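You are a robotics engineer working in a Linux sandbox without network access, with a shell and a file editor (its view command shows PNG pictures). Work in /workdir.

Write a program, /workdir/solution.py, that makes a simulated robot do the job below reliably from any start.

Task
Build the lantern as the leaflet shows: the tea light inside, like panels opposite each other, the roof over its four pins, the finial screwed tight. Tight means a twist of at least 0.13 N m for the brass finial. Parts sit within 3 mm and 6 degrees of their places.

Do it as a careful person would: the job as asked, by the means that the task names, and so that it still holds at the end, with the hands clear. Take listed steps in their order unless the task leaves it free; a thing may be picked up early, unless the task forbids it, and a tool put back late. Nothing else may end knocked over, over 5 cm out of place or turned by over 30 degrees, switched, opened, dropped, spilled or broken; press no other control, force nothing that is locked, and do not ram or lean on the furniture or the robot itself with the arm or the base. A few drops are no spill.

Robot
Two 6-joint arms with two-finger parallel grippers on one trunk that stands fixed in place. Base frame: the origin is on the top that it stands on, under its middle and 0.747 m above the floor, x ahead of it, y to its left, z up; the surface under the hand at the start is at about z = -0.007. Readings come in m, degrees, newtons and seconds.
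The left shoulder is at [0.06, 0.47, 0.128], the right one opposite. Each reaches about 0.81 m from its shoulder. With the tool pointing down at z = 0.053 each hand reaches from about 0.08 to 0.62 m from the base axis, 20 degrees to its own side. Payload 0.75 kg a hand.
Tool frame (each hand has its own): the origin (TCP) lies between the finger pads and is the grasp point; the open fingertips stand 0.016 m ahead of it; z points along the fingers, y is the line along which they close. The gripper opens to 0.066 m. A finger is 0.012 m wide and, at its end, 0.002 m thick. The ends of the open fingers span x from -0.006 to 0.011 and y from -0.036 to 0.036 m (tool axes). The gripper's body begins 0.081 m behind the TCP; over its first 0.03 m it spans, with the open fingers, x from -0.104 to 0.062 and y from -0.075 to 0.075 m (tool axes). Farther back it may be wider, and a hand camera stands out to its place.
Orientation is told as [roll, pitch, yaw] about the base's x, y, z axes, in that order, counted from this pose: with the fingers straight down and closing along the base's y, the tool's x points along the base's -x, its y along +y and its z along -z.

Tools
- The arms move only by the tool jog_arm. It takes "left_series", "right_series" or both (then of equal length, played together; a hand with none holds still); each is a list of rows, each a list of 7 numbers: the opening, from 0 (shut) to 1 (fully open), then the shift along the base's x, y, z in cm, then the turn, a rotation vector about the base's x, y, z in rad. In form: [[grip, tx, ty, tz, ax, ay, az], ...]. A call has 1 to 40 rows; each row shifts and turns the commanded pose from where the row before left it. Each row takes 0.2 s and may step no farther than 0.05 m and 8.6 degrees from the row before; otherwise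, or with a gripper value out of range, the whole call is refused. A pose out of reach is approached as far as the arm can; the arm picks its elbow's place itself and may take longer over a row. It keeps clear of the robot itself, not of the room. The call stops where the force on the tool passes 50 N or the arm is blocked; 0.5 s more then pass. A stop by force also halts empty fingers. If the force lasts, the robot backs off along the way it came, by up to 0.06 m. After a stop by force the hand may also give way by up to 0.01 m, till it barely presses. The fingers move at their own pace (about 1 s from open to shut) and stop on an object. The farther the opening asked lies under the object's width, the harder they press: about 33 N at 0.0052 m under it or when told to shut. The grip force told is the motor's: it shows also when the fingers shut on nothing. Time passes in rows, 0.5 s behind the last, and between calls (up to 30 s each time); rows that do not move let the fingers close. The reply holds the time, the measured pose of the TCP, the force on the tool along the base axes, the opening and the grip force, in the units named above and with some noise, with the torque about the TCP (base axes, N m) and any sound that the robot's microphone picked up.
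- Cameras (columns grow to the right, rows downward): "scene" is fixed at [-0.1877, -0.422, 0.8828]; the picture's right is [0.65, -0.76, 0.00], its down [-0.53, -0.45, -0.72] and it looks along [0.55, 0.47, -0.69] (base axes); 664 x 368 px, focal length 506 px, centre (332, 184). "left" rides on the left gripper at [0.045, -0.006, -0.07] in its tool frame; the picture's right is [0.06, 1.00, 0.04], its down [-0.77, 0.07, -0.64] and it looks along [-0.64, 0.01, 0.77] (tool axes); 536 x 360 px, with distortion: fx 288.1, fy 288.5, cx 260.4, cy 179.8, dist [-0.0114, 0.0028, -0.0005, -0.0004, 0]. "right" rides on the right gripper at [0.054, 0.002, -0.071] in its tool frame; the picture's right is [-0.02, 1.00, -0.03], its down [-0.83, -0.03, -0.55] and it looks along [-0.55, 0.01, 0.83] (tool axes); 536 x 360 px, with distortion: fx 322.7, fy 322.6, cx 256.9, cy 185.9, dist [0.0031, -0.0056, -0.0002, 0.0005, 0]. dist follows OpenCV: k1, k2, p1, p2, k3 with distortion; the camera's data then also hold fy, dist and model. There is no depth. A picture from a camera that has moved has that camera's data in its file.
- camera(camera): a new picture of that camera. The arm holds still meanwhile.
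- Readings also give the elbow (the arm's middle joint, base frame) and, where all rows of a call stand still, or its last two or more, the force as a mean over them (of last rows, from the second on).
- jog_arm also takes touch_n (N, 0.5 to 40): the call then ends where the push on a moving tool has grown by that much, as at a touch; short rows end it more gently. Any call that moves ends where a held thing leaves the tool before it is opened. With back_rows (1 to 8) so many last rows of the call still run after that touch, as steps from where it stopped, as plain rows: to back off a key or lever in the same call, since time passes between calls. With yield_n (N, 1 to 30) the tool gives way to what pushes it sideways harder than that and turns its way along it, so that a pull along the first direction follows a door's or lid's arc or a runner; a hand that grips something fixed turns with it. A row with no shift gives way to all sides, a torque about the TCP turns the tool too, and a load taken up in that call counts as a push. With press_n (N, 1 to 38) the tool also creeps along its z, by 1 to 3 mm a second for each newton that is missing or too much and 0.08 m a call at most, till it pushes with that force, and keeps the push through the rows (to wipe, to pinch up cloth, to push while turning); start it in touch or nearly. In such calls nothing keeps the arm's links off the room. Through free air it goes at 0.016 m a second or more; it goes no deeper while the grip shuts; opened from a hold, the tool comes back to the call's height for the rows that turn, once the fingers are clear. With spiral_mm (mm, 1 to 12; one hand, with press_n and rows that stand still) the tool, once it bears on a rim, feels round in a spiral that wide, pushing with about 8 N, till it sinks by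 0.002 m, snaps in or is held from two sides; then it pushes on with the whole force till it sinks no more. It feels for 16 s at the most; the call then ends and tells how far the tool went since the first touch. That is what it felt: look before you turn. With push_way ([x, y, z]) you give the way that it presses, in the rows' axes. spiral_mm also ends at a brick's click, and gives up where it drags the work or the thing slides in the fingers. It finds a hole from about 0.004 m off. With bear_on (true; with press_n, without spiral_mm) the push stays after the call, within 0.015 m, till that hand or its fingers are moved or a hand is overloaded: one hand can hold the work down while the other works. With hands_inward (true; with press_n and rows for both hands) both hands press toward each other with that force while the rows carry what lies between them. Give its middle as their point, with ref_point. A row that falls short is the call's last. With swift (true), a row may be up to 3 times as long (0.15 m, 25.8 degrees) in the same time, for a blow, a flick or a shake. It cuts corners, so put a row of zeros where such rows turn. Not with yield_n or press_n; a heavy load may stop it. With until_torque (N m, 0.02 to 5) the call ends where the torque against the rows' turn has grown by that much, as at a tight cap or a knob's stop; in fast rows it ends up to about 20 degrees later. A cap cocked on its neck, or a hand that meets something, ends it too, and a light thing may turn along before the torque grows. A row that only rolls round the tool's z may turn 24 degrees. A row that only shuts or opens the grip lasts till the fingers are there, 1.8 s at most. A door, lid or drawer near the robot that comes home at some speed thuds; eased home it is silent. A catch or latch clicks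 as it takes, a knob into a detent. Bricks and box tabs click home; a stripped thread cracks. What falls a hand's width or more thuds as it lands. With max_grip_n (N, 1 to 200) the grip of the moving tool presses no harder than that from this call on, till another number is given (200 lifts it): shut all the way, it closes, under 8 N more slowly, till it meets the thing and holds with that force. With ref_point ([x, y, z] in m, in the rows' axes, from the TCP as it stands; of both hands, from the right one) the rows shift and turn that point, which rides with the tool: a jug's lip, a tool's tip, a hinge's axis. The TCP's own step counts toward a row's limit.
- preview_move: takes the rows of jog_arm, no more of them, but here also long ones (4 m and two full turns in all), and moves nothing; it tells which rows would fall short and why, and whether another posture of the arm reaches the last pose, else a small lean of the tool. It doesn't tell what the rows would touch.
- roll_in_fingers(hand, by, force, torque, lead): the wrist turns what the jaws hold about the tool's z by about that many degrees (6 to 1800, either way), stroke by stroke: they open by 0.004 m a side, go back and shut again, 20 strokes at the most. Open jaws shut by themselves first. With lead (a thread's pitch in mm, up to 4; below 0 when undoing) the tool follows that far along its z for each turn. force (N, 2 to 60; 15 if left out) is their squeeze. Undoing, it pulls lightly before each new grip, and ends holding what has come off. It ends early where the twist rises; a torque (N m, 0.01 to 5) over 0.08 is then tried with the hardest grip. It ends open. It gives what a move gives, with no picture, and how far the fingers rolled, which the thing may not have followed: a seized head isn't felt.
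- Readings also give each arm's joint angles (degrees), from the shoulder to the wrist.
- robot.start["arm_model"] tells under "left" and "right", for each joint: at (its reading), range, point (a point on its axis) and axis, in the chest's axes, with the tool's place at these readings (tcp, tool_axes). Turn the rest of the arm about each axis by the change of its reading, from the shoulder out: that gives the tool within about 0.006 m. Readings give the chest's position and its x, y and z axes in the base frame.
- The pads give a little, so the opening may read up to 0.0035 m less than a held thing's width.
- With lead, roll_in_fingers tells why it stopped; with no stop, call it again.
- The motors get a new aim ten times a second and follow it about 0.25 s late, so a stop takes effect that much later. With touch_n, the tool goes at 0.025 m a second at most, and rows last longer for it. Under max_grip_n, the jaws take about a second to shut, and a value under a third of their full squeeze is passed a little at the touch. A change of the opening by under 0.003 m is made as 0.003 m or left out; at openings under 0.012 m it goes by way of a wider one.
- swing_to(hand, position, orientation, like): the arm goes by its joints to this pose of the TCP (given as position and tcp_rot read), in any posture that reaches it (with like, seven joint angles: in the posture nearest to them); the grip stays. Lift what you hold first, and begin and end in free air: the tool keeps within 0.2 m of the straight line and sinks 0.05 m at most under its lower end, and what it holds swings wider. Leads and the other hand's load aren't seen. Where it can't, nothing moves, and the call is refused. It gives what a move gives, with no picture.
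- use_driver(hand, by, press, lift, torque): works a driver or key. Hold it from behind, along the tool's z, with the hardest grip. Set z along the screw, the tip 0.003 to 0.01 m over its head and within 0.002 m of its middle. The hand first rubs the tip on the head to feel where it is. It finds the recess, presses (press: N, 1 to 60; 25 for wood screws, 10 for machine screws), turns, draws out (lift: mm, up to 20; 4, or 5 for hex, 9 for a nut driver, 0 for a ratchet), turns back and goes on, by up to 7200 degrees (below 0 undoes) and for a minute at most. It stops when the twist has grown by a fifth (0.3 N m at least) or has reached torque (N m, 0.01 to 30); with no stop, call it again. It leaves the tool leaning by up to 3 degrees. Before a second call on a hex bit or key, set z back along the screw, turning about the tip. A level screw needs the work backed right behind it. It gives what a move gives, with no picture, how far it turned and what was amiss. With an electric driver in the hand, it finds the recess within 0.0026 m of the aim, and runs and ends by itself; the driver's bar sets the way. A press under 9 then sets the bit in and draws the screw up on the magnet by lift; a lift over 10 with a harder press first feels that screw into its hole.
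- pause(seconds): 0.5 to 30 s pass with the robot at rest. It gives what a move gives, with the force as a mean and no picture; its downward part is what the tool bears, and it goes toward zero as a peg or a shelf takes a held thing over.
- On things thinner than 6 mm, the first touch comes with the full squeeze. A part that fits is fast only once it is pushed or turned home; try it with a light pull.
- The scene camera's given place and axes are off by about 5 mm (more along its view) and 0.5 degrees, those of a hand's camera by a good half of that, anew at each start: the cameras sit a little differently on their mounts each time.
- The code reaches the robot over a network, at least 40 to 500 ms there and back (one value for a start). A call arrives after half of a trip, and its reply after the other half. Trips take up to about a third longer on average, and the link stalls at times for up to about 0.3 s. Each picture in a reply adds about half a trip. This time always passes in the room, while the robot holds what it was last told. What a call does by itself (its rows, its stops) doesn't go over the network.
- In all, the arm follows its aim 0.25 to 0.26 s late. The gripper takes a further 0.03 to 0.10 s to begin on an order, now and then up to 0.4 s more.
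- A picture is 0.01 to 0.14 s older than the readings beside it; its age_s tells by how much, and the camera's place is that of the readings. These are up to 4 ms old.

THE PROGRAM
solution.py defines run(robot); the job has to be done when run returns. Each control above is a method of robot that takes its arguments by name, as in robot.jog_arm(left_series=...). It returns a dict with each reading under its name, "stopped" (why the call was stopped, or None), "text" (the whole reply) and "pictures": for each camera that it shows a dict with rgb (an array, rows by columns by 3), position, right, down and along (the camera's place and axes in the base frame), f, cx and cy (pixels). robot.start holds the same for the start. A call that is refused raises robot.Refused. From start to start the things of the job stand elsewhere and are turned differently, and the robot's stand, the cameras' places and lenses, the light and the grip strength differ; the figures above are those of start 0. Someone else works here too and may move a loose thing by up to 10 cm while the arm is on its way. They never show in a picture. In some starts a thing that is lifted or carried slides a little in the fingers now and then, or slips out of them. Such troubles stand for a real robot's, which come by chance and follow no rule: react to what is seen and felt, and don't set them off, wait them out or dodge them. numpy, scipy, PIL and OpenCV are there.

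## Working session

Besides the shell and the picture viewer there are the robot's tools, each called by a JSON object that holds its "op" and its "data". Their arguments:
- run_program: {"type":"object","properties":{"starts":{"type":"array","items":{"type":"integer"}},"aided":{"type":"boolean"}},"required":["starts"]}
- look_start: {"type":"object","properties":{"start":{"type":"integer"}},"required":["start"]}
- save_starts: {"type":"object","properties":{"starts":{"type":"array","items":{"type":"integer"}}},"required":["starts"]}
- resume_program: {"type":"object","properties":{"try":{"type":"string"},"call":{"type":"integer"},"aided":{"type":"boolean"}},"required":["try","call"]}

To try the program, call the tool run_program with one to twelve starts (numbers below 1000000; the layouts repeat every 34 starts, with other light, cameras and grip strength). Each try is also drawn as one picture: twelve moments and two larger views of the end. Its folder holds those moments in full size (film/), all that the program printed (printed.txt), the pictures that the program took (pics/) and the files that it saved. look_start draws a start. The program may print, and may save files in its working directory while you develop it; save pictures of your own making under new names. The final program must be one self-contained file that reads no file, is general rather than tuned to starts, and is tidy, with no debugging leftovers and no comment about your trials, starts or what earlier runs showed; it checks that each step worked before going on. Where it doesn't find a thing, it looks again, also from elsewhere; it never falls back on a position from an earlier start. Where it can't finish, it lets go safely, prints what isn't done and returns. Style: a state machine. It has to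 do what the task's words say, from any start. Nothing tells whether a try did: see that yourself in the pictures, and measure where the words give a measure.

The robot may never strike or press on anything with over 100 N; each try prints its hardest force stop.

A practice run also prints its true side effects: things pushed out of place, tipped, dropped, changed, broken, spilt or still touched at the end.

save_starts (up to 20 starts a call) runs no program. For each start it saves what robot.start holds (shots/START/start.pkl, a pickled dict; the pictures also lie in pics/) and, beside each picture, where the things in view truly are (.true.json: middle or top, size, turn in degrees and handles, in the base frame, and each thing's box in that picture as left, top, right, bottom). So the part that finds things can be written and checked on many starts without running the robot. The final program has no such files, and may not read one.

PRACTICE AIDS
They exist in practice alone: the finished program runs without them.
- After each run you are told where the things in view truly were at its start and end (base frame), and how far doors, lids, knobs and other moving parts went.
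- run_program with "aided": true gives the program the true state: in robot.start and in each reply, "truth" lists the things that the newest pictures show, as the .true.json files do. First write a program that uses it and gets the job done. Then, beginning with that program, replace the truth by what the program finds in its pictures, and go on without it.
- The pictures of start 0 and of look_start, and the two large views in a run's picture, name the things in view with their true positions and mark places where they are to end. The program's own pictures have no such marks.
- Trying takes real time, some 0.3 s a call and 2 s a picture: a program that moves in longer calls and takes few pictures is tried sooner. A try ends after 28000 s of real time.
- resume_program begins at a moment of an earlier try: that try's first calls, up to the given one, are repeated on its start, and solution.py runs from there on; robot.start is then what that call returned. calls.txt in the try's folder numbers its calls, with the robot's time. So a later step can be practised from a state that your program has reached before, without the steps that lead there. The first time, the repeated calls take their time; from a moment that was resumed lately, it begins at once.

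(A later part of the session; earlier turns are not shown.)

```bash
cd /workdir && cat src/a_base.py src/b_vision.py
```

```text
import copy
import itertools
from collections import Counter, namedtuple
from functools import partial

import cv2
import numpy as np
from scipy.linalg import block_diag
from scipy.ndimage import maximum_filter
from scipy.spatial.distance import cdist
from scipy.spatial.transform import Rotation

MM = 0.001
X, Y, Z = np.eye(3)
DOWN = np.diag([-1.0, 1.0, -1.0])


# ---------------------------------------------------------------- geometry

def turn(vector):
    """Rotation matrix of a rotation vector in radians."""
    return cv2.Rodrigues(np.asarray(vector, float).reshape(3, 1))[0]


def turn_of(matrix):
    """Rotation vector of a rotation matrix."""
    return cv2.Rodrigues(np.array(matrix[:3, :3]))[0].ravel()


def about(axis, degrees):
    return turn(np.asarray(axis, float) * np.radians(degrees))


def pose(position=(0, 0, 0), axes=None):
    result = np.eye(4)
    result[:3, 3] = position
    if axes is not None:
        result[:3, :3] = axes
    return result


def inverse(p):
    return pose(-p[:3, :3].T @ p[:3, 3], p[:3, :3].T)


def carry(p, points):
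    """Points taken from a pose's own axes into its parent's."""
    return np.asarray(points, float) @ p[:3, :3].T + p[:3, 3]


def shifted(p, shift):
    return pose(p[:3, 3] + shift, p[:3, :3])


def gap_between(a, b):
    """Shift and rotation vector, in the parent's axes, that lead from pose a to pose b."""
    return b[:3, 3] - a[:3, 3], turn_of(b[:3, :3] @ a[:3, :3].T)


def stepped(p, shift, vector):
    return pose(p[:3, 3] + shift, turn(vector) @ p[:3, :3])


def unit(v):
    return np.asarray(v, float) / np.linalg.norm(v, axis=-1, keepdims=True)


def norm(v):
    return float(np.linalg.norm(v))


def wrap(degrees, period=360.0):
    return (degrees + period / 2) % period - period / 2


def heading(v):
    return float(np.degrees(np.arctan2(v[1], v[0])))


def angle_about(axis, a, b):
    """Radians about an axis that take the direction a to b."""
    return np.arctan2(np.linalg.det([axis, a, b]), a @ b - (a @ axis) * (b @ axis))


def hand_axes(yaw, lean=0.0):
    """Tool axes with the camera facing along yaw and the fingers leaning that way by lean."""
    return about(Z, yaw) @ about(Y, -lean) @ DOWN


# -------------------------------------------------------------- kinematics

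class Kinematics:
    """The six joints of one arm, in radians."""

    USED = [0, 1, 3, 4, 5, 6]

    def __init__(self, start, side):
        model = start["arm_model"][side]
        chest = pose(start["chest position"], np.array(start["chest axes"]).T)
        self.zero = np.radians(model["at"])[self.USED]
        self.limits = np.radians(model["range"])[self.USED]
        self.points = carry(chest, np.array(model["point"])[self.USED])
        self.axes = unit(np.array(model["axis"])[self.USED] @ chest[:3, :3].T)
        axes = Rotation.from_matrix(np.array(model["tool_axes"]).T).as_matrix()
        self.tool = chest @ pose(model["tcp"], axes)
        self.shoulder = self.points[1]
        self.wrist = carry(inverse(self.tool), self.points[4])
        self.upper = norm(self.points[2] - self.points[1])
        self.fore = norm(self.points[4] - self.points[2])

    def chain(self, q):
        """The tool's pose, and every joint's point and axis."""
        total, points, axes = np.eye(4), [], []
        for point, axis, angle in zip(self.points, self.axes, q - self.zero):
            points.append(carry(total, point))
            axes.append(total[:3, :3] @ axis)
            spin = turn(axis * angle)
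            total = total @ pose(point - spin @ point, spin)
        return total @ self.tool, np.array(points), np.array(axes)

    def forward(self, q):
        return self.chain(q)[0]

    def jacobian(self, q):
        tool, points, axes = self.chain(q)
        return tool, np.vstack([np.cross(axes, tool[:3, 3] - points).T, axes.T])

    def slack(self, tool):
        """How much farther from the shoulder the wrist could be at this pose."""
        return self.upper + self.fore - norm(carry(tool, self.wrist) - self.shoulder)

    def solve(self, tool):
        """Joint angles for a pose, with the elbow up and the wrist bent as at the start; or None."""
        reach = carry(tool, self.wrist) - self.shoulder
        if not 0.1 < norm(reach) < self.upper + self.fore:
            return None
        axes = self.axes
        upper, fore = self.points[2] - self.shoulder, self.points[4] - self.points[2]
        change = np.zeros(6)
        change[0] = angle_about(axes[0], upper + fore, reach)
        bend = np.arccos((reach @ reach - self.upper ** 2 - self.fore ** 2) / (2 * self.upper * self.fore))
        change[2] = bend - angle_about(axes[2], upper, fore)
        waist = turn(axes[0] * change[0])
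        change[1] = angle_about(axes[1], upper + turn(axes[2] * change[2]) @ fore, waist.T @ reach)
        rest = (waist @ turn(axes[1] * (change[1] + change[2]))).T @ tool[:3, :3] @ self.tool[:3, :3].T
        bent = angle_about(axes[4], axes[3], axes[5])
        change[4] = np.sign(bent) * np.arccos(np.clip(axes[3] @ rest @ axes[5], -1, 1)) - bent
        pitch = turn(axes[4] * change[4])
        change[3] = angle_about(axes[3], pitch @ axes[5], rest @ axes[5])
        change[5] = angle_about(axes[5], axes[4], (turn(axes[3] * change[3]) @ pitch).T @ rest @ axes[4])
        return wrap(self.zero + change, 2 * np.pi)

    def polish(self, q, tool):
        """Roughly known joint angles, made to agree with a pose."""
        now, jacobian = self.jacobian(q)
        weight = np.r_[[0.0001] * 3, [0.001] * 3] ** -2.0
        miss = np.concatenate(gap_between(now, tool))
        return q + np.linalg.solve(jacobian.T * weight @ jacobian + 1e6 * np.eye(6), jacobian.T @ (weight * miss))

    def weight_torques(self, q):
        tool, points, axes = self.chain(q)
        masses = ((0.8, 0.3 * points[1] + 0.7 * points[2], 2), (0.75, (points[2] + points[4]) / 2, 3),
                  (1.0, carry(tool, [-0.005, 0, -0.11]), 6))
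        levers = sum(mass * (centre - points) * (np.arange(6) < count)[:, None] for mass, centre, count in masses)
        return 9.81 * (axes[:, 1] * levers[:, 0] - axes[:, 0] * levers[:, 1])

    def margin(self, q):
        """Degrees to the nearest joint limit."""
        return float(np.degrees(min((q - self.limits[:, 0]).min(), (self.limits[:, 1] - q).min())))


def read_pose(reply, side):
    axes = Rotation.from_euler("xyz", reply[side + "_tcp_rot"], degrees=True).as_matrix() @ DOWN
    return pose(reply[side + "_position"], axes)


def read_joints(reply, side):
    return np.radians(reply[side + "_joint angles"])[Kinematics.USED]
# ---------------------------------------------------------------- pictures

def ramp(value, low, high):
    return np.clip((value - low) / (high - low), 0.0, 1.0).astype(np.float32)


def lookup(image, uv):
    """Values of an image at a two-dimensional array of pixel positions."""
    uv = np.asarray(uv, np.float32)
    return cv2.remap(image, uv[..., 0], uv[..., 1], cv2.INTER_LINEAR, borderMode=cv2.BORDER_REPLICATE)


class Picture:
    """One camera picture with its lens and its place as the robot tells it."""

    def __init__(self, data):
        self.rgb = np.asarray(data["rgb"], np.float32)
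        self.height, self.width = self.rgb.shape[:2]
        self.focal = np.array([data["f"], data.get("fy", data["f"])], float)
        self.centre = np.array([data["cx"], data["cy"]], float) - 0.5
        self.dist = np.array(data.get("dist", np.zeros(5)), float)
        axes = Rotation.from_matrix(np.array([data["right"], data["down"], data["along"]]).T)
        self.told = pose(data["position"], axes.as_matrix())
        self.place, self.doubt = self.told, spread_of(0.0005, 0.12)
        self.free = np.ones((self.height, self.width), np.uint8)
        self.maps = {}

    def project(self, points):
        x, y = (points[..., :2] / np.maximum(points[..., 2:], 0.004)).clip(-3, 3).T
        k1, k2, p1, p2, k3 = self.dist
        r = np.minimum(x * x + y * y, 2.0)
        gain = 1 + r * (k1 + r * (k2 + r * k3))
        bent = np.array([x * gain + 2 * p1 * x * y + p2 * (r + 2 * x * x),
                         y * gain + 2 * p2 * x * y + p1 * (r + 2 * y * y)]).T
        return bent * self.focal + self.centre

    def rays(self, uv):
        uv = np.asarray(uv, float)
        ray = np.concatenate([(uv - self.centre) / self.focal, np.ones(uv.shape[:-1] + (1,))], -1)
        for _ in range(4):
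            ray[..., :2] += (uv - self.project(ray)) / self.focal
        return unit(ray)

    def holds(self, uv):
        return ((uv >= 3) & (uv <= [self.width - 4, self.height - 4])).all(-1)

    def shows(self, uv):
        inside = self.holds(uv)
        column, row = np.where(inside[..., None], uv, 0).round().astype(int).T
        return inside & (self.free[row, column].T > 0)

    def paint(self, canvas, points, value):
        """Fill the hull of some points, given in the camera's axes."""
        if (points[:, 2] > 0.004).any():
            hull = cv2.convexHull((self.project(points) * 16).astype(np.int32))
            cv2.fillConvexPoly(canvas, hull, value, shift=4)

    def hide(self, balls):
        """Mark what lies behind some balls, given in the base frame, as not to be seen."""
        seen = carry(inverse(self.place), balls[:, :3])
        away = np.linalg.norm(seen, axis=1)
        ahead = seen[:, 2] > 0.55 * away
        sizes = self.focal[0] * (balls[:, 3] * away)[ahead] / seen[ahead, 2] ** 2
        for centre, size in zip(self.project(seen[ahead]).round().astype(int).tolist(), sizes):
            cv2.circle(self.free, centre, int(size + 3.5), 0, -1)

    def cover(self, things):
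        """For each pixel, about how far the nearest of some known things is."""
        depth = np.full((self.height, self.width), 9.0, np.float32)
        solids = [carry(inverse(self.place) @ t.place, corners) for t in things for corners in t.shape.corners]
        for corners in sorted(solids, key=lambda corners: -corners[:, 2].mean()):
            self.paint(depth, corners, corners[:, 2].mean())
        return depth

    def likeness(self, stuff):
        """For each pixel, from 0 to 1, how much it looks like that stuff."""
        if not self.maps:
            self.maps = colour_maps(self.rgb)
        return self.maps[stuff]


def colour_maps(rgb):
    soft = cv2.GaussianBlur(rgb, (0, 0), 0.8)
    coarse = soft[::4, ::4].reshape(-1, 3)
    level = coarse.min(1)
    pale = coarse[(level >= np.percentile(level, 75)) & (coarse.max(1) < 252)]
    white = np.median(pale, 0) if len(pale) else np.full(3, 250.0)
    r, g, b = np.moveaxis(np.log(soft / white + 0.04), 2, 0)
    maps = {
        "wood": ramp(r - b, 0.02, 0.22) * ramp(g - b, -0.02, 0.08) * ramp(r - g, 0.75, 0.55),
        "star": ramp(r - g, 0.3, 0.7) * ramp(r - 2 * g + b, 0.1, 0.4),
        "fir": ramp(g - r, 0.2, 0.45) * ramp(g - b, 0.05, 0.2),
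        "brass": ramp(g - b, 0.45, 0.85) * ramp(r - g, -0.05, 0.08),
        "white": ramp(g, -0.5, -0.15) * ramp(np.abs(r - b), 0.3, 0.15),
        "dark": ramp(np.maximum(r, np.maximum(g, b)), -0.8, -1.4),
    }
    return {**maps, "roof": np.maximum(maps["wood"], maps["star"]), "light": np.maximum(maps["wood"], maps["white"])}


# ------------------------------------------------------------------ shapes

class Shape:
    """A thing's edges, as sample points, and the convex solids that it is made of. Built in mm."""

    def __init__(self, stuff, spacing=2.5, dark_rim=False):
        self.stuff, self.dark_rim = stuff, dark_rim
        self.spacing = spacing
        self.edges = np.zeros((0, 13))
        self.corners, self.windows = [], []
        self.planes = np.zeros((0, 10, 4))

    def edge(self, a, b, normal, other, smooth=False):
        a, b = np.asarray(a, float), np.asarray(b, float)
        count = max(1, round(norm(b - a) / self.spacing))
        points = a + (b - a) * ((np.arange(count) + 0.5) / count)[:, None]
        rest = np.r_[unit(b - a), normal, other, np.dot(normal, other) < 0.8 and not smooth]
        self.edges = np.vstack([self.edges, np.c_[points * MM, np.tile(rest, (count, 1))]])

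    def prism(self, outline, low, high, foot=True):
        """The edges of an outline drawn up along z; it runs anticlockwise, or clockwise for a hole."""
        points = np.c_[outline, np.zeros(len(outline))]
        following = np.roll(points, -1, 0)
        normals = unit(np.cross(following - points, Z))
        for i, (a, b) in enumerate(zip(points, following)):
            self.edge(a + high * Z, b + high * Z, Z, normals[i])
            self.edge(a + low * Z, a + high * Z, normals[i - 1], normals[i])
            if foot:
                self.edge(a + low * Z, b + low * Z, -Z, normals[i])

    def lathe(self, profile, centre=(0, 0), sides=32, creases=()):
        """The edges of a (radius, height) profile, given from the bottom up, spun about z."""
        def normal(i, angle):
            if i < 0 or i >= len(profile) - 1:
                return -Z if i < 0 else Z
            (r0, z0), (r1, z1) = profile[i], profile[i + 1]
            return unit([(z1 - z0) * np.cos(angle), (z1 - z0) * np.sin(angle), r0 - r1])

        def point(i, angle):
            r, z = profile[i]
            return centre[0] + r * np.cos(angle), centre[1] + r * np.sin(angle), z

        step = 2 * np.pi / sides
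        for i, angle in itertools.product(range(len(profile)), np.arange(sides) * step):
            middle = angle + step / 2
            self.edge(point(i, angle), point(i, angle + step), normal(i - 1, middle), normal(i, middle),
                      i not in creases)
            if i:
                self.edge(point(i - 1, angle), point(i, angle),
                          normal(i - 1, middle - step), normal(i - 1, middle), True)

    def solid(self, outline, low, high):
        """A convex prism of up to eight sides that hides what lies behind it."""
        points = np.c_[outline, np.zeros(len(outline))]
        normals = unit(np.cross(np.roll(points, -1, 0) - points, Z))
        planes = np.vstack([np.c_[normals, (normals * points).sum(1) * MM],
                            np.r_[Z, high * MM], np.r_[-Z, -low * MM]])
        self.planes = np.concatenate([self.planes, np.resize(planes, (1, 10, 4))])
        self.corners.append(np.vstack([points + low * Z, points + high * Z]) * MM)

    def moved(self, place, scale=1.0):
        """The same shape, scaled and then put at a place in its own axes."""
        other = Shape(self.stuff, self.spacing, self.dark_rim)
        other.edges = (self.edges[:, :12].reshape(-1, 4, 3) @ place[:3, :3].T).reshape(-1, 12)
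        other.edges = np.c_[carry(place, self.edges[:, :3] * scale), other.edges[:, 3:], self.edges[:, 12]]
        other.corners = [carry(place, corners * scale) for corners in self.corners]
        other.windows = [carry(place, window * scale) for window in self.windows]
        other.planes = carry_planes(place, self.planes * [1, 1, 1, scale])
        return other

    def cloud(self):
        """Points spread through the solids, a finger's width apart."""
        points = []
        for corners in self.corners:
            spans = [np.linspace(a, b, int((b - a) / 0.016) + 2) for a, b in zip(corners.min(0), corners.max(0))]
            points += itertools.product(*spans)
        points = np.array(points)
        return np.vstack([points[distances(self.planes, points).min(0) < 0.0005], *self.corners])

    def hides(self, eye, points, short=0.0006):
        """Which points lie behind this shape as seen from the eye, all in the shape's axes."""
        way = points - eye
        start = (self.planes[..., 3] - 0.00005 - self.planes[..., :3] @ eye)[..., None].astype(np.float32)
        rate = (self.planes[..., :3] @ way.T).astype(np.float32)
        rate[np.abs(rate) < 1e-9] = 1e-9
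        crossing = start / rate
        enter = np.where(rate < 0, crossing, 0).max(1)
        leave = np.where(rate > 0, crossing, 9).min(1)
        return (enter < np.minimum(leave, 1 - short / np.linalg.norm(way, axis=1))).any(0)

    def mask(self, picture, place):
        canvas = np.zeros((picture.height, picture.width), np.float32)
        for corners in self.corners:
            corners = carry(place, corners)
            if self.dark_rim:
                corners = min(np.split(corners, 2), key=lambda face: norm(face.mean(0)))
            picture.paint(canvas, corners, 1.0)
        if self.windows:
            window = min((carry(place, window) for window in self.windows), key=lambda face: norm(face.mean(0)))
            cv2.fillPoly(canvas, [(picture.project(window) * 16).astype(np.int32)], 0.0, shift=4)
        return canvas

    def visible(self, picture, place, others=()):
        """Points and directions of the edges that show at this place in the camera's axes."""
        eye = inverse(place)[:3, 3]
        way = eye - self.edges[:, :3]
        first, second = (way * self.edges[:, 6:9]).sum(1) > 0, (way * self.edges[:, 9:12]).sum(1) > 0
        edges = self.edges[np.where(self.edges[:, 12] > 0, first | second, first ^ second)]
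        seen = carry(place, edges[:, :3])
        edges = edges[(seen[:, 2] > 0.02) & picture.shows(picture.project(seen))]
        edges = edges[~self.hides(eye, edges[:, :3])]
        for shape, where in others:
            back = inverse(where)
            edges = edges[~shape.hides(back[:3, 3], carry(back @ place, edges[:, :3]), 0.002)]
        return edges[:, :3], edges[:, 3:6]


def carry_planes(place, planes):
    normals = planes[..., :3] @ place[:3, :3].T
    return np.concatenate([normals, planes[..., 3:] + normals @ place[:3, 3:]], -1)


def distances(planes, points):
    """For each convex solid and each point, how far outside it lies at least."""
    return (planes[..., :3] @ points.T - planes[..., 3:]).max(1)


def box(x0, x1, y0, y1):
    return np.array([(x0, y0), (x1, y0), (x1, y1), (x0, y1)], float)


def square(half):
    return box(-half, half, -half, half)


def circle(radius, sides=8, centre=(0, 0)):
    angles = np.arange(sides) * 2 * np.pi / sides
    return np.c_[np.cos(angles), np.sin(angles)] * radius + centre


def quarters(outline):
    return [np.asarray(outline, float) @ about(Z, 90 * k)[:2, :2].T for k in range(4)]


# ------------------------------------------------------------ edge fitting

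def across(picture, points, ways):
    """Pixel positions of edge points given in the camera's axes, and the edges' normals there."""
    uv = picture.project(points)
    along = picture.project(points + ways * 0.0005) - uv
    return uv, unit(np.c_[along[:, 1], -along[:, 0]] + 1e-9)


def find_edges(image, uv, normals, reach, falling=False):
    """Offset along each normal of the likeliest edge within reach, and its strength."""
    offsets = np.arange(-reach - 1.5, reach + 1.6, 0.5)
    line = uv[:, None] + normals[:, None] * offsets[:, None]
    beside = normals[:, None, ::-1] * [1, -1]
    profile = sum(lookup(image, line + beside * k) for k in (-1, 0, 1)).reshape(len(uv), len(offsets), -1) / 3
    slope = (profile[:, :-4] + profile[:, 1:-3] - profile[:, 3:-1] - profile[:, 4:]) / 2
    slope = slope[..., 0].clip(0) if falling else np.sqrt((slope ** 2).mean(2))
    before, here, after = slope[:, :-2], slope[:, 1:-1], slope[:, 2:]
    offsets = offsets[3:-3]
    score = ((here >= before) & (here > after)) * np.sqrt(here) * np.exp(-(offsets / reach) ** 2)
    best = (np.arange(len(uv)), score.argmax(1))
    bend = np.minimum(before[best] - 2 * here[best] + after[best], -1e-6)
    offset = offsets[best[1]] + (0.25 * (before[best] - after[best]) / bend).clip(-0.5, 0.5)
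    return offset, here[best] * (score[best] > 0)


def twist(step):
    return pose(step[:3], turn(step[3:]))


def twist_of(p):
    return np.r_[p[:3, 3], cv2.Rodrigues(p[:3, :3])[0].ravel()]


def edge_jacobian(picture, place, points, normals):
    """Pixels that edge points move along their normals for a small twist of the shape."""
    seen = carry(place, points)
    scaled = normals * picture.focal / seen[:, 2:]
    pull = np.c_[scaled, -(scaled * seen[:, :2]).sum(1) / seen[:, 2]] @ place[:3, :3]
    return np.c_[pull, np.cross(points, pull)]


def spread_of(metres, degrees):
    return np.diag(np.r_[np.resize(metres, 3), np.radians(np.resize(degrees, 3))] ** 2)


def spread_in(place, spread):
    """The spread of small twists in a pose's parent axes, told in its own axes."""
    back = inverse(place)
    lever = np.block([[back[:3, :3], np.cross(back[:3, 3], back[:3, :3].T).T], [np.zeros((3, 3)), back[:3, :3]]])
    return lever @ spread @ lever.T


def level_spread(place, metres, degrees):
    """A spread along and about the base's axes, told in a pose's own axes."""
    return spread_in(pose(axes=place[:3, :3]), spread_of(metres, degrees))


class View:
    """A shape in one picture: its pose in the camera's axes and the edges matched there."""

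    def __init__(self, picture, shape, place, others):
        self.picture, self.shape = picture, shape
        self.seen = inverse(picture.place) @ place
        self.others = [(thing.shape, inverse(picture.place) @ thing.place) for thing in others]
        self.information = np.zeros((6, 6))
        self.count, self.hits = 0, 0

    def slide(self, reach, spins=(0,)):
        """Shift the outline in the picture to where it covers the most of its stuff."""
        picture = self.picture
        stuff = (picture.likeness(self.shape.stuff) - 0.5) * picture.free.astype(np.float32)
        stuff = cv2.resize(stuff, None, fx=0.5, fy=0.5, interpolation=cv2.INTER_AREA)
        pad = int(reach / 2) + 1
        stuff = cv2.copyMakeBorder(stuff, pad, pad, pad, pad, cv2.BORDER_CONSTANT, value=0)
        best, start = -np.inf, self.seen
        for spin in spins:
            seen = start @ pose(axes=about(Z, spin))
            mask = cv2.resize(self.shape.mask(picture, seen), None, fx=0.5, fy=0.5, interpolation=cv2.INTER_AREA)
            if mask.sum() < 4:
                continue
            scores = cv2.matchTemplate(stuff, mask - 0.85 * cv2.GaussianBlur(mask, (0, 0), 3.5), cv2.TM_CCORR)
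            _, score, _, spot = cv2.minMaxLoc(scores)
            if score > best:
                middle = 2 * np.argwhere(mask > 0).mean(0)[::-1]
                old, new = picture.rays([middle, middle + 2 * (np.array(spot) - pad)])
                best, self.seen = score, pose(axes=turn(np.cross(old, new))) @ seen

    def choose(self):
        self.points, self.ways = self.shape.visible(self.picture, self.seen, self.others)
        self.count, self.hits = len(self.points), 0

    def match(self, reach, by_colour):
        """Find each edge point's partner: the border of the shape's stuff, or else any edge."""
        picture = self.picture
        uv, self.normals = across(picture, carry(self.seen, self.points), self.ways @ self.seen[:3, :3].T)
        if by_colour:
            sides = uv + self.normals * np.array([-2.0, 2.0])[:, None, None]
            behind, ahead = lookup(self.shape.mask(picture, self.seen), sides)
            self.normals[behind < ahead] *= -1
            offset, strength = find_edges(picture.likeness(self.shape.stuff), uv, self.normals, reach, True)
            self.trust = ramp(strength, 0.08, 0.3) * (np.abs(behind - ahead) > 0.8)
        else:
            offset, strength = find_edges(picture.rgb, uv, self.normals, reach)
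            self.trust = ramp(strength, 3.0, 14.0)
        self.target = (uv * self.normals).sum(1) + offset

    def weigh(self, tolerance):
        """How well the matches fix the pose, and which way they pull it."""
        self.miss = self.target - (self.picture.project(carry(self.seen, self.points)) * self.normals).sum(1)
        noise = 1.5 * tolerance * max(1.0, self.count / 150) ** 0.5
        weight = self.trust / (1 + (self.miss / tolerance) ** 2) / noise ** 2
        jacobian = edge_jacobian(self.picture, self.seen, self.points, self.normals)
        self.information = jacobian.T @ (jacobian * weight[:, None])
        self.hits = int(np.sum((np.abs(self.miss) < 0.8) & (self.trust > 0.2)))
        return self.information, jacobian.T @ (weight * self.miss)


class Fit:
    """A shape's place, drawn onto its edges in several pictures whose own places are a little in doubt."""

    def __init__(self, shape, guess, spread, pictures, others=()):
        self.guess = self.place = guess
        self.spread, self.prior = spread, np.linalg.inv(spread)
        self.views = [View(picture, shape, guess, others) for picture in pictures]

    @property
    def count(self):
        return sum(view.count for view in self.views)

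    @property
    def hits(self):
        return sum(view.hits for view in self.views)

    @property
    def support(self):
        return self.hits / max(1, self.count)

    @property
    def merit(self):
        """The support, marked down where little of the shape shows."""
        return self.hits / (self.count + 30)

    def slide(self, reach, spins=(0,)):
        for view in self.views:
            view.slide(reach, spins)
        return self

    def hug(self, reaches=(10, 7, 5, 3)):
        for reach in reaches:
            self.draw_on([reach], True)
        return self

    def sharpen(self, reaches=(3, 2, 1.5)):
        self.draw_on(reaches, False)
        return self

    def draw_on(self, reaches, by_colour):
        for view in self.views:
            view.choose()
        views = [view for view in self.views if view.count]
        for reach in reaches:
            for view in views:
                view.match(reach, by_colour)
            for _ in range(4):
                self.adjust(views, 0.32 * reach)

    def adjust(self, views, tolerance):
        matrix, pull, slips = self.prior, self.prior @ twist_of(inverse(self.place) @ self.guess), {}
        for view in views:
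            information, drag = view.weigh(tolerance)
            drag = drag + information @ twist_of(inverse(self.place) @ view.picture.place @ view.seen)
            doubt = spread_in(view.seen, view.picture.doubt)
            gain = np.linalg.inv(np.eye(6) + information @ doubt)
            matrix, pull = matrix + gain @ information, pull + gain @ drag
            slips[view] = doubt @ gain, information, drag
        self.spread = np.linalg.inv(matrix)
        step = self.spread @ pull
        self.place = self.place @ twist(step)
        for view in self.views:
            view.seen = inverse(view.picture.place) @ self.place
            if view in slips:
                give, information, drag = slips[view]
                view.seen = view.seen @ twist(give @ (drag - information @ step))


def best_fit(shape, guess, spread, pictures, others):
    """The better of a fit to the nearest edges and one that first seeks the border of the shape's stuff."""
    near, wide = (Fit(shape, guess, spread, pictures, others) for _ in range(2))
    return max(near.sharpen((4, 3, 2, 1.5)), wide.hug().sharpen(), key=lambda fit: fit.support)


FIXED = spread_of(1e-5, 0.001)
```

```bash
cd /workdir && cat src/c_parts.py src/d_fingers.py src/e_arm.py src/f2_search.py
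```

```text
# ------------------------------------------------------------------- parts
# Measures in mm, for a frame that is 116 mm wide; all parts are scaled with the frame.

FLOOR, POST_TOP, PIN_TOP, PIN, SLOT = 14.5, 113.0, 122.8, 49.0, 47.07
PANEL_HALF, PANEL_TOP = 43.55, 97.3
LIGHT_RADIUS, LIGHT_TOP = 18.6, 16.6
ROOF_HALF, BLOCK_HALF, BLOCK_FOOT, BLOCK_TOP, COLLAR_TOP, STUD_TOP = 61.8, 17.4, 11.3, 31.9, 33.3, 42.0
FINIAL_RADIUS = 13.4


def frame_shape():
    shape = Shape("wood", 3.0)
    outer, inner, near, far, deep = 54.38, 39.7, 45.02, 49.12, 44.38
    shape.prism(square(58), -1.5, FLOOR)
    shape.solid(square(58), -1.5, FLOOR)
    shape.prism(circle(25.47, 40), FLOOR, 19.3, foot=False)
    shape.prism(circle(19.88, 40)[::-1], FLOOR, 19.3, foot=False)
    post = [(outer, inner), (outer, outer), (inner, outer), (inner, far), (deep, far), (deep, deep), (far, deep), (far, inner)]
    for outline in quarters(post) + quarters(box(inner, near, inner, near)):
        shape.prism(outline, FLOOR, POST_TOP)
    for outline in quarters(box(inner, outer, inner, outer)):
        shape.solid(outline, FLOOR, POST_TOP)
    for centre in quarters((PIN, PIN)):
        shape.lathe([(3.14, POST_TOP), (2.9, POST_TOP + 4), (1.6, PIN_TOP)], centre, 8, creases=(0, 2))
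        shape.solid(circle(2.2, 8, centre), POST_TOP, PIN_TOP - 1)
    for outline in quarters([(69.8, 38.2), (69.8, 69.8), (38.2, 69.8), (38.2, 57), (57, 57), (57, 38.2)]):
        shape.prism(outline, -1.5, 7.6)
    for outline in quarters(box(38.2, 69.8, 38.2, 69.8)):
        shape.solid(outline, -1.5, 7.6)
    return shape


def panel_shape(stuff, half_cut):
    """An upright panel, x along its width; half_cut is one side of its cut-out, from the top down."""
    shape = Shape(stuff, dark_rim=True)
    outline = box(-PANEL_HALF, PANEL_HALF, 0, PANEL_TOP)
    shape.prism(outline, -1.87, 1.87)
    cut = half_cut + [(-x, z) for x, z in half_cut[::-1] if x]
    shape.prism(cut, -1.87, 1.87)
    shape.windows = [np.array([(x, z, side) for x, z in cut]) * MM for side in (-1.87, 1.87)]
    shape.solid(outline, -1.87, 1.87)
    return shape.moved(pose(axes=about(X, 90)))


def roof_shape():
    shape = Shape("roof", 3.0, dark_rim=True)
    for half, low, high in ((ROOF_HALF, 0.5, 5.6), (38.2, 5.6, BLOCK_FOOT), (BLOCK_HALF, BLOCK_FOOT, BLOCK_TOP)):
        shape.prism(square(half), low, high)
        shape.solid(square(half), low, high)
    for centre in quarters((PIN, PIN)):
        shape.prism(circle(3.27, 12, centre)[::-1], 0.5, 5.6)
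    shape.prism(circle(2.4, 12), BLOCK_TOP, STUD_TOP)
    shape.solid(circle(2.3), BLOCK_TOP, STUD_TOP)
    return shape


def light_shape():
    shape = Shape("light", 2.0)
    shape.prism(circle(LIGHT_RADIUS, 48), 0.5, LIGHT_TOP)
    shape.lathe([(3.0, 18.1), (4.2, 22.3), (2.6, 31.4), (0.4, 35.4)], sides=12)
    shape.solid(circle(LIGHT_RADIUS), 0, LIGHT_TOP)
    shape.solid(circle(2.6), LIGHT_TOP, 33)
    return shape


def finial_shape():
    shape = Shape("brass", 1.5)
    shape.lathe([(FINIAL_RADIUS, 0.3), (FINIAL_RADIUS, 12.9), (10.6, 17.1), (5.0, 20.1), (7.15, 25.0),
                 (5.4, 30.1), (0.3, 34.7)], creases=[0])
    shape.prism(circle(3, 12)[::-1], 0, 8)
    for radius, low, high in ((FINIAL_RADIUS, 0, 12.9), (10.6, 12.9, 17.1), (5.0, 17.1, 30.1), (6.2, 22.6, 27.5)):
        shape.solid(circle(radius), low, high)
    return shape


FRAME = frame_shape()
SHAPES = {
    "tea light": light_shape(),
    "fir": panel_shape("fir", [(0, 83.5), (13.3, 61.2), (7.5, 61.2), (20.2, 44.3), (13, 44.3), (26.2, 26.7),
                               (3.8, 26.7), (3.8, 17.7)]),
    "star": panel_shape("star", [(0, 79.7), (7.5, 60.2), (27.3, 59.1), (12.2, 45.6), (17, 25.2), (0, 36.6)]),
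    "roof": roof_shape(),
    "finial": finial_shape(),
}


def panel_stances(stuff):
    return [(np.eye(4), [(stuff, height) for height in (0.02, 0.07, 0.08, 0.087)], range(0, 180, 5))]


# The ways in which a part can rest: its pose on the ground, what shows at which height, the turns to try.
STANCES = {
    "roof": [(np.eye(4), [("roof", 0.004), ("star", 0.009)], range(0, 90, 5))],
    "star": panel_stances("star"),
    "fir": panel_stances("fir"),
    "finial": [(pose((-0.012, 0, 0.013), about(Y, 90)), [("brass", 0.013)], range(0, 360, 15)),
               (pose((-0.012, 0, 0.017), about(Y, 114)), [("brass", 0.011)], range(0, 360, 15)),
               (np.eye(4), [("brass", 0.008), ("brass", 0.024)], [0])],
    "tea light": [(np.eye(4), [("white", 0.014), ("wood", 0.024)], [0])],
}
# ----------------------------------------------------------------- fingers

FINGERS = {
    -1: np.array([[26, -45, -42], [26, -2, -42], [18.17, -23.76, -33.89], [8.26, -1.63, 15.83],
                  [7.98, -0.06, 16.26], [-1.72, 0.02, 16.1], [-20.7, -5.36, -35.91]]),
    1: np.array([[26, 45, -42], [26, 2, -42], [17.9, 23.93, -33.7], [8.02, 1.87, 16.04],
                 [7.99, -0.03, 16.13], [-1.83, -0.06, 16.15], [-20.77, 5.18, -35.83]]),
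}
FINGER_EDGES = [(2, 3, np.linspace(0.3, 0.97, 24)), (4, 5, np.linspace(0.15, 0.85, 8)),
                (5, 6, np.linspace(0.04, 0.9, 24))]


def finger_points(sign, gap):
    return FINGERS[sign] * MM + sign * gap / 2 * Y


def finger_edges(gap):
    """Points on both fingers' outlines in the tool's axes, and directions that keep the finger on one side."""
    points, ways = [], []
    for sign, (i, j, shares) in itertools.product(FINGERS, FINGER_EDGES):
        corners = finger_points(sign, gap)
        points.append(corners[i] + np.outer(shares, corners[j] - corners[i]))
        ways.append(np.tile(-sign * unit(corners[j] - corners[i]), (len(shares), 1)))
    return np.vstack(points), np.vstack(ways)


def mask_fingers(picture, mount, gap, margin=4):
    for sign in FINGERS:
        corners = finger_points(sign, gap)
        behind = corners[[0, 1, 6]] * [0, 1, 0] + [-0.04, sign * 0.006, -0.05]
        for hull in (np.vstack([corners[2:], behind]), np.vstack([corners[:2], behind])):
            picture.paint(picture.free, carry(inverse(mount), hull), 0)
    picture.free = cv2.erode(picture.free, np.ones((2 * margin + 1,) * 2, np.uint8))


def fit_mount(views, told):
    """The camera's true pose on the tool, from the fingers' outlines in (picture, gap) views."""
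    place = guess = inverse(told)
    prior = np.diag(np.r_[[0.004] * 3, [np.radians(0.3)] * 3] ** -2.0)
    support = 0.0
    for reach in (28, 20, 12, 7, 4, 2.5, 2):
        found = []
        for picture, gap in views:
            points, ways = finger_edges(gap)
            uv, normals = across(picture, carry(place, points), ways @ place[:3, :3].T)
            image = picture.likeness("dark") if reach > 5 else -picture.rgb.mean(2) / 60
            offset, strength = find_edges(image, uv, normals, reach, True)
            found.append((picture, points, normals, (uv * normals).sum(1) + offset,
                          ramp(strength, 0.08, 0.3) * picture.holds(uv)))
        for _ in range(4):
            miss = np.concatenate([t - (p.project(carry(place, x)) * n).sum(1) for p, x, n, t, _ in found])
            jacobian = np.vstack([edge_jacobian(p, place, x, n) for p, x, n, _, _ in found])
            trust = np.concatenate([f[4] for f in found])
            weight = trust / (1 + (miss / (0.3 * reach)) ** 2) / (0.4 * reach) ** 2
            step = np.linalg.solve(jacobian.T @ (jacobian * weight[:, None]) + prior,
                                   jacobian.T @ (weight * miss) + prior @ twist_of(inverse(place) @ guess))
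            place = place @ twist(step)
            support = float(np.mean((np.abs(miss) < 0.8) & (trust > 0.2)))
    return inverse(place), support
# -------------------------------------------------------------------- arms

FULL_GAP = 0.066
GENTLE, HARD = 15, 200
FRICTION = np.radians([0.13, 1.0, 0.42, 0.1, 0.14, 0.11])
ERROR_SPREAD = np.r_[np.radians([0.7, 0.7, 1.2, 2.5, 1.6, 3.0]), np.radians([0.04, 0.2, 0.25, 0.2]),
                     np.radians([0.1, 0.1]), [0.0005, 0.0004, 0.0007], np.radians([0.15, 0.15, 0.15]),
                     [0.002, 0.0015, 0.001]]


class Trouble(Exception):
    """A step did not work; the state machine decides what comes next."""


class Servo:
    """Where the joints come to rest for a command: friction makes them trail their aim, and weight makes them sag.

    The command's offset, the joints' softness and what is left over near one posture are learnt from free moves.
    """

    LEFT_OVER = np.diag(np.radians([0.1, 0.2, 0.25, 0.15, 0.2, 0.2]) ** 2)

    def __init__(self, model, q):
        self.model = model
        self.softness = np.radians([0, 0.17, 0.09, 0.55, 0.3, 0])
        self.lead, self.left_over = np.zeros(6), np.zeros(6)
        self.doubt = block_diag(np.zeros((6, 6)), np.diag(0.2 * self.softness) ** 2, self.LEFT_OVER)
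        self.restart(q)

    def restart(self, q):
        self.command, self.aim, self.last = self.model.forward(q), q, q
        self.doubt[:6, :6] += spread_of(0.004, 1)

    def sag(self, q):
        return self.softness * self.model.weight_torques(q) + self.left_over

    def step(self, shift, vector=(0, 0, 0)):
        self.command = stepped(self.command, shift, vector)
        aim = self.model.solve(self.command)
        if aim is not None:
            self.aim, self.lead = aim, (self.lead + aim - self.aim).clip(-FRICTION, FRICTION)
        return aim is not None

    def resting(self):
        return self.aim - self.lead + self.sag(self.aim)

    def learn(self, q):
        keep = np.exp(-0.1 - norm(q - self.last))
        fade = np.repeat([1, 1, keep], 6)
        self.last, self.left_over, self.doubt = q, keep * self.left_over, self.doubt * np.outer(fade, fade)
        self.doubt[12:, 12:] += (1 - keep ** 2) * self.LEFT_OVER
        self.doubt[:6, :6] += spread_of(0.0001, 0.03)
        tool, jacobian = self.model.jacobian(q)
        offset = np.linalg.solve(jacobian, block_diag(np.eye(3), tool[:3, :3]))
        effect = np.c_[offset, np.diag(self.model.weight_torques(q)), np.eye(6)]
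        noise = offset @ spread_of(0.0003, 0.08) @ offset.T
        gain = self.doubt @ effect.T @ np.linalg.inv(effect @ self.doubt @ effect.T + noise)
        change = gain @ (q - self.resting())
        self.doubt = self.doubt - gain @ effect @ self.doubt
        self.command = shifted(self.command, change[:3]) @ pose(axes=turn(change[3:6]))
        self.aim = self.aim + offset @ change[:6]
        self.softness, self.left_over = self.softness + change[6:12], self.left_over + change[12:]


class Arm:
    """One arm: where it truly is, and moves that make up for friction and sag."""

    def __init__(self, robot, side):
        self.robot, self.side = robot, side
        self.sign = 1 if side == "left" else -1
        self.model = Kinematics(robot.start, side)
        self.errors = np.zeros(len(ERROR_SPREAD))
        self.load = self.hold = None
        self.claims = []
        self.read(robot.start)
        self.servo = Servo(self.model, self.q)
        self.grip = 1.0
        self.first_picture = Picture(robot.start["pictures"][side])
        self.told_mount = inverse(self.model.forward(self.q)) @ self.first_picture.told
        self.mount = self.told_mount
        self.home = self.model.solve(pose((0.27, 0.42 * self.sign, 0.27), hand_axes(-15 * self.sign, 10)))

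    def read(self, reply):
        self.q = self.model.polish(read_joints(reply, self.side), read_pose(reply, self.side))
        self.gap = reply[self.side + "_finger_gap"]
        self.force = np.array(reply[self.side + "_wrist_force"])
        self.torque = np.array(reply[self.side + "_wrist_torque"])
        self.stopped = reply["stopped"]
        if self.load:
            self.load.place = self.tool @ self.hold

    def bends(self, q, errors):
        return errors[:6] + np.r_[0, errors[6:10], 0] * self.model.weight_torques(q)

    def stand(self, errors):
        foot = self.model.points[0]
        return pose(foot + errors[18:21], turn([*errors[10:12], 0])) @ pose(-foot)

    def tool_at(self, q, errors=None):
        errors = self.errors if errors is None else errors
        return self.stand(errors) @ self.model.forward(q + self.bends(q, errors))

    def camera_at(self, q, errors=None):
        errors = self.errors if errors is None else errors
        return self.tool_at(q, errors) @ twist(errors[12:18]) @ self.mount

    @property
    def tool(self):
        return self.tool_at(self.q)

    @property
    def twist(self):
        """The torque with which the wrist turns something clockwise about the upright."""
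        along = self.tool[:3, 2]
        return self.torque @ along / along[2]

    def joints_for(self, tool, slack=0.012, margin=4.0):
        """The readings at which the tool truly has this pose; None if it is out of easy reach."""
        plain = inverse(self.stand(self.errors)) @ tool
        q = self.model.solve(plain) if self.model.slack(plain) > slack else None
        if q is None or q[4] < 0.2:
            return None
        q = q - self.bends(q - self.errors[:6], self.errors)
        return q if self.model.margin(q) > margin else None

    def reach(self, tool):
        q = self.joints_for(tool, 0.003, 0.5)
        if q is None:
            raise Trouble(f"out of the {self.side} arm's reach")
        return q

    def look(self):
        """A picture from this hand's camera, with the camera's true place."""
        for _ in range(3):
            picture = Picture(self.robot.camera(camera=self.side)["pictures"][self.side])
            shift, vector = gap_between(self.model.forward(self.q) @ self.told_mount, picture.told)
            if norm(shift) + 0.1 * norm(vector) < 0.0014:
                break
            self.rest(3)
        picture.q = self.q = self.model.polish(self.q, picture.told @ inverse(self.told_mount))
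        picture.place = self.camera_at(self.q)
        picture.arm = self
        mask_fingers(picture, self.mount, self.gap)
        return picture

    def imagine(self, q):
        """A blank picture with the place and the blind spots that it would have in a posture."""
        picture = copy.copy(self.first_picture)
        picture.free, picture.place = np.ones_like(picture.free), self.camera_at(q)
        mask_fingers(picture, self.mount, self.gap)
        return picture

    def rows_for(self, shift, vector=(0, 0, 0)):
        """Rows that shift and turn the commanded pose."""
        count = int(max(norm(shift) / 0.048, norm(vector) / 0.145)) + 1
        shift, vector = np.round(np.divide(shift, count), 5), np.round(np.divide(vector, count), 4)
        self.servo.step(shift * count, vector * count)
        return [[self.grip, *(shift * 100).tolist(), *vector.tolist()]] * count

    def rows_to(self, q, lead):
        return self.rows_for(*gap_between(self.servo.command, self.model.forward(q - self.servo.sag(q) + lead)))

    def still(self, count):
        return [[self.grip, 0, 0, 0, 0, 0, 0]] * count

    def send(self, rows, **options):
        for first in range(0, len(rows), 40):
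            self.read(self.robot.jog_arm(**{self.side + "_series": rows[first:first + 40]}, **options))
            if self.stopped:
                self.servo.restart(self.q)
                raise Trouble(f"the {self.side} arm was stopped: {self.stopped}")

    def rest(self, count=1, **options):
        self.send(self.still(count), **options)

    def follow(self, path, free=True):
        """Go through a list of joint angles, one row each, aiming past each joint's friction."""
        rows, before, servo = [], self.q, self.servo
        for q in path:
            moving = np.abs(q - before) > np.where(np.sign(q - before) * servo.lead > 0.8 * FRICTION, 0, 0.002)
            lead = np.where(moving, np.sign(q - before) * FRICTION, servo.lead)
            if np.abs(lead - servo.lead).max() > 0.006 and not (free and rows):
                rows += self.rows_to(before, 0.1 * servo.lead + 0.9 * lead)
            before = np.where(moving, q, before)
            rows += self.rows_to(before, lead)
        self.send(rows + self.still(1))
        if free:
            servo.learn(self.q)

    def through(self, postures, step):
        """Joint angles along straight lines between postures, the tool going about a step at a time."""
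        path = []
        for a, b in zip(postures, postures[1:]):
            tools = [self.model.forward(q) for q in np.linspace(a, b, 4)]
            pieces = [gap_between(*pair) for pair in zip(tools, tools[1:])]
            length = 3 * max(max(norm(shift), 0.32 * norm(vector)) for shift, vector in pieces)
            path += list(np.linspace(a, b, int(max(length, 0.2 * np.abs(b - a).max()) / step) + 2)[1:])
        return path

    def line_to(self, goal, step=0.02):
        """Joint angles along the straight way to a pose."""
        start = self.tool
        shift, vector = gap_between(start, goal)
        count = int(max(norm(shift) / step, norm(vector) / (5 * step))) + 1
        return [self.reach(stepped(start, shift * k / count, vector * k / count)) for k in range(1, count + 1)]

    def move(self, goal, step=0.02, free=True):
        """Go straight to a pose; in free air, what is missed is put down to sag."""
        self.follow(self.line_to(goal, step), free)

    def over(self, tool, height, slack=0.004):
        """The pose so high over another, or as high as the arm reaches."""
        tools = (shifted(tool, rise * Z) for rise in np.arange(height, 0, -0.003))
        return next((each for each in tools if self.joints_for(each, slack, 1) is not None), tool)

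    def rise(self, height):
        self.move(self.over(self.tool, height), 0.008)

    def spin(self, point, degrees):
        """Turn a little about the upright through a point that rides with the tool."""
        lever = self.tool[:3, :3] @ point
        upright = self.servo.command[:3, :3] @ self.tool[2, :3]
        self.send(self.rows_for(lever - about(Z, degrees) @ lever, np.radians(degrees) * upright) + self.still(1))

    def foresee(self, shifts, vector=(0, 0, 0)):
        """Where the tool will come to rest after these shifts of the command, the first with a turn."""
        servo = copy.copy(self.servo)
        if not all(servo.step(shift, np.multiply(vector, k == 0)) for k, shift in enumerate(shifts)):
            raise Trouble(f"out of the {self.side} arm's reach")
        return self.tool_at(servo.resting())

    def steer(self, point, goal, axes=None):
        """Bring a point that rides with the tool to a goal; the robot makes no turns of under half a degree."""
        start, shifts = carry(self.foresee([]), point), []
        vector = np.zeros(3) if axes is None else turn_of(axes @ self.tool[:3, :3].T)
        vector *= norm(vector) > 0.01
        for stop in np.linspace(start, goal, int(norm(goal - start) / 0.005) + 2)[1:]:
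            shifts.append(np.zeros(3))
            for _ in range(25):
                miss = stop - carry(self.foresee(shifts, vector), point)
                if norm(miss) < 0.00003:
                    break
                shifts[-1] = shifts[-1] + 0.7 * miss
        self.send([row for k, shift in enumerate(shifts) for row in self.rows_for(shift, vector * (k == 0))] + self.still(1))

    def settle(self, point, goal, within):
        """Steer through free air till the goal is met; the height counts less."""
        for _ in range(4):
            if norm((carry(self.tool, point) - goal) * [1, 1, 0.5]) < within:
                break
            self.steer(point, goal)
            self.servo.learn(self.q)

    def descend(self, point, goal, axes, within):
        """Steer to a goal in ever shorter steps from above, so that the joints' play is taken up downward."""
        for _ in range(9):
            miss = carry(self.tool, point) - goal
            if max(norm(miss[:2]), abs(miss[2])) < within:
                break
            over = 0.008 if miss[2] < 0.0 else 0.4 * miss[2] if miss[2] > 0.0035 else 0.0
            self.steer(point, goal + over * Z, axes if over else None)
            self.servo.learn(self.q)

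    def square_up(self, goal, degrees):
        """Come down to a pose from a little above it, again and again till its axes are met."""
        for attempt in range(4):
            if attempt or self.tool[2, 3] < goal[2, 3] + 0.005:
                self.move(shifted(goal, 0.009 * Z), 0.01)
            self.move(goal, 0.005)
            if np.degrees(norm(gap_between(self.tool, goal)[1] * [0.4, 0.4, 1])) < degrees:
                break

    def lower(self, point, goal, within, push, axes=None):
        """Go down to a goal, aiming lower by up to push while it is not met; tells whether it was."""
        for extra in np.arange(0, push + 1e-6, 0.0015):
            self.steer(point, goal - extra * Z, axes)
            if carry(self.tool, point)[2] < goal[2] + within:
                return True
        return False

    def ease(self):
        """Aim each joint at where it is, so that its friction holds it both ways while the fingers work."""
        self.send(self.rows_to(self.q, 0) + self.still(1))

    def set_gap(self, gap, force=HARD):
        self.grip = float(np.clip(gap / FULL_GAP, 0, 1))
        self.rest(2, max_grip_n=force)


class Calibration:
    """Both arms' joint errors, the parts' scale and the frame's place, from pictures of the frame."""

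    def __init__(self, arms, frame):
        self.arms = arms
        self.first = frame
        self.spread = np.r_[0.03, 0.03, 0.008, 0.2, 0.03, ERROR_SPREAD, ERROR_SPREAD]
        self.values = np.zeros(len(self.spread))
        self.views = []

    def frame(self, values=None):
        values = self.values if values is None else values
        return self.first @ twist(np.r_[values[:3], 0, 0, values[3]])

    def columns(self, arm):
        return 5 + len(ERROR_SPREAD) * self.arms.index(arm) + np.arange(len(ERROR_SPREAD))

    def add(self, view):
        slop = np.diag(np.r_[[0.0002] * 3, [0.0007] * 3] ** 2)
        weight = np.linalg.inv(np.linalg.inv(view.information + 1e-3 * np.eye(6)) + slop)
        self.views.append((view.picture.arm, view.picture.q, view.seen, np.linalg.cholesky(weight).T))

    def expected(self, arm, q, values=None):
        """Where a frame of the drawn size would have to stand before the camera to look like the real one."""
        values = self.values if values is None else values
        seen = inverse(arm.camera_at(q, values[self.columns(arm)])) @ self.frame(values)
        seen[:3, 3] /= 1 + values[4]
        return seen

    def residual(self, view, values):
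        arm, q, place, root = view
        return root @ twist_of(inverse(place) @ self.expected(arm, q, values))

    def solve(self, rounds=2):
        for _ in range(rounds):
            matrix, pull = np.diag(self.spread ** -2.0), -self.values / self.spread ** 2
            for view in self.views:
                columns = np.r_[np.arange(5), self.columns(view[0])]
                residual = self.residual(view, self.values)
                nudged = self.values + 1e-4 * np.eye(len(self.values))[columns]
                jacobian = np.array([self.residual(view, v) - residual for v in nudged]).T / 1e-4
                weight = 1 / max(1.0, norm(residual) / 4)
                matrix[np.ix_(columns, columns)] += weight * jacobian.T @ jacobian
                pull[columns] -= weight * jacobian.T @ residual
            self.values = self.values + np.linalg.solve(matrix, pull)
        for arm in self.arms:
            arm.errors = self.values[self.columns(arm)]
        return float(np.median([norm(self.residual(view, self.values)) for view in self.views]))
# ------------------------------------------------------------------ search

CELL = 0.002


def grid(half_x, half_y):
    xs, ys = (np.arange(-round(half / CELL), round(half / CELL) + 1) * CELL for half in (half_x, half_y))
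    return np.stack(np.meshgrid(xs, ys, [0.0], indexing="ij"), -1)[:, :, 0]


def evidence(pictures, covers, stuff, points):
    """From 0 to 1, how much each point of a grid looks like the stuff in all pictures that show it."""
    total, count = 0.0, 0
    for picture, cover in zip(pictures, covers):
        seen = carry(inverse(picture.place), points).astype(np.float32)
        uv = picture.project(seen)
        shown = picture.shows(uv) & (seen[..., 2] < lookup(cover, uv))
        likeness = np.maximum(picture.likeness(stuff), 0.3 * picture.likeness("dark"))
        total += shown * np.log(0.08 + 0.92 * lookup(likeness, uv))
        count += shown
    return (np.exp(total / np.maximum(count, 1)) * (count >= 2)).astype(np.float32)


def section(shape, place, height):
    """A filter that answers to the shape's cross-section at a height, and not to what lies round it."""
    half = np.abs(carry(place, np.vstack(shape.corners))[:, :2]).max() + 0.012
    points = grid(half, half)
    away = distances(carry_planes(place, shape.planes), points.reshape(-1, 3) + height * Z).min(0)
    inside, round_it = away < 0.0005, (away > 0.002) & (away < 0.009)
    return (inside / inside.sum() - 0.8 * round_it / round_it.sum()).reshape(points.shape[:2]).astype(np.float32)


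def likely_places(shape, stance, pictures, covers, ground, count):
    """The best few poses of a part that rests in this stance somewhere on a grid of ground points."""
    rest, layers, spins = stance
    places = [pose(axes=about(Z, spin)) @ rest for spin in spins]
    scores = 0.0
    for stuff, height in layers:
        layer = evidence(pictures, covers, stuff, ground + height * Z) / len(layers)
        scores += np.array([cv2.filter2D(layer, -1, section(shape, place, height), borderType=cv2.BORDER_CONSTANT)
                            for place in places])
    peaks = np.argwhere((scores == maximum_filter(scores, (9, 13, 13), mode="wrap")) & (scores > 0.12))
    peaks = sorted(map(tuple, peaks), key=lambda peak: -scores[peak])[:count]
    return [shifted(places[k], ground[i, j]) for k, i, j in peaks]
```

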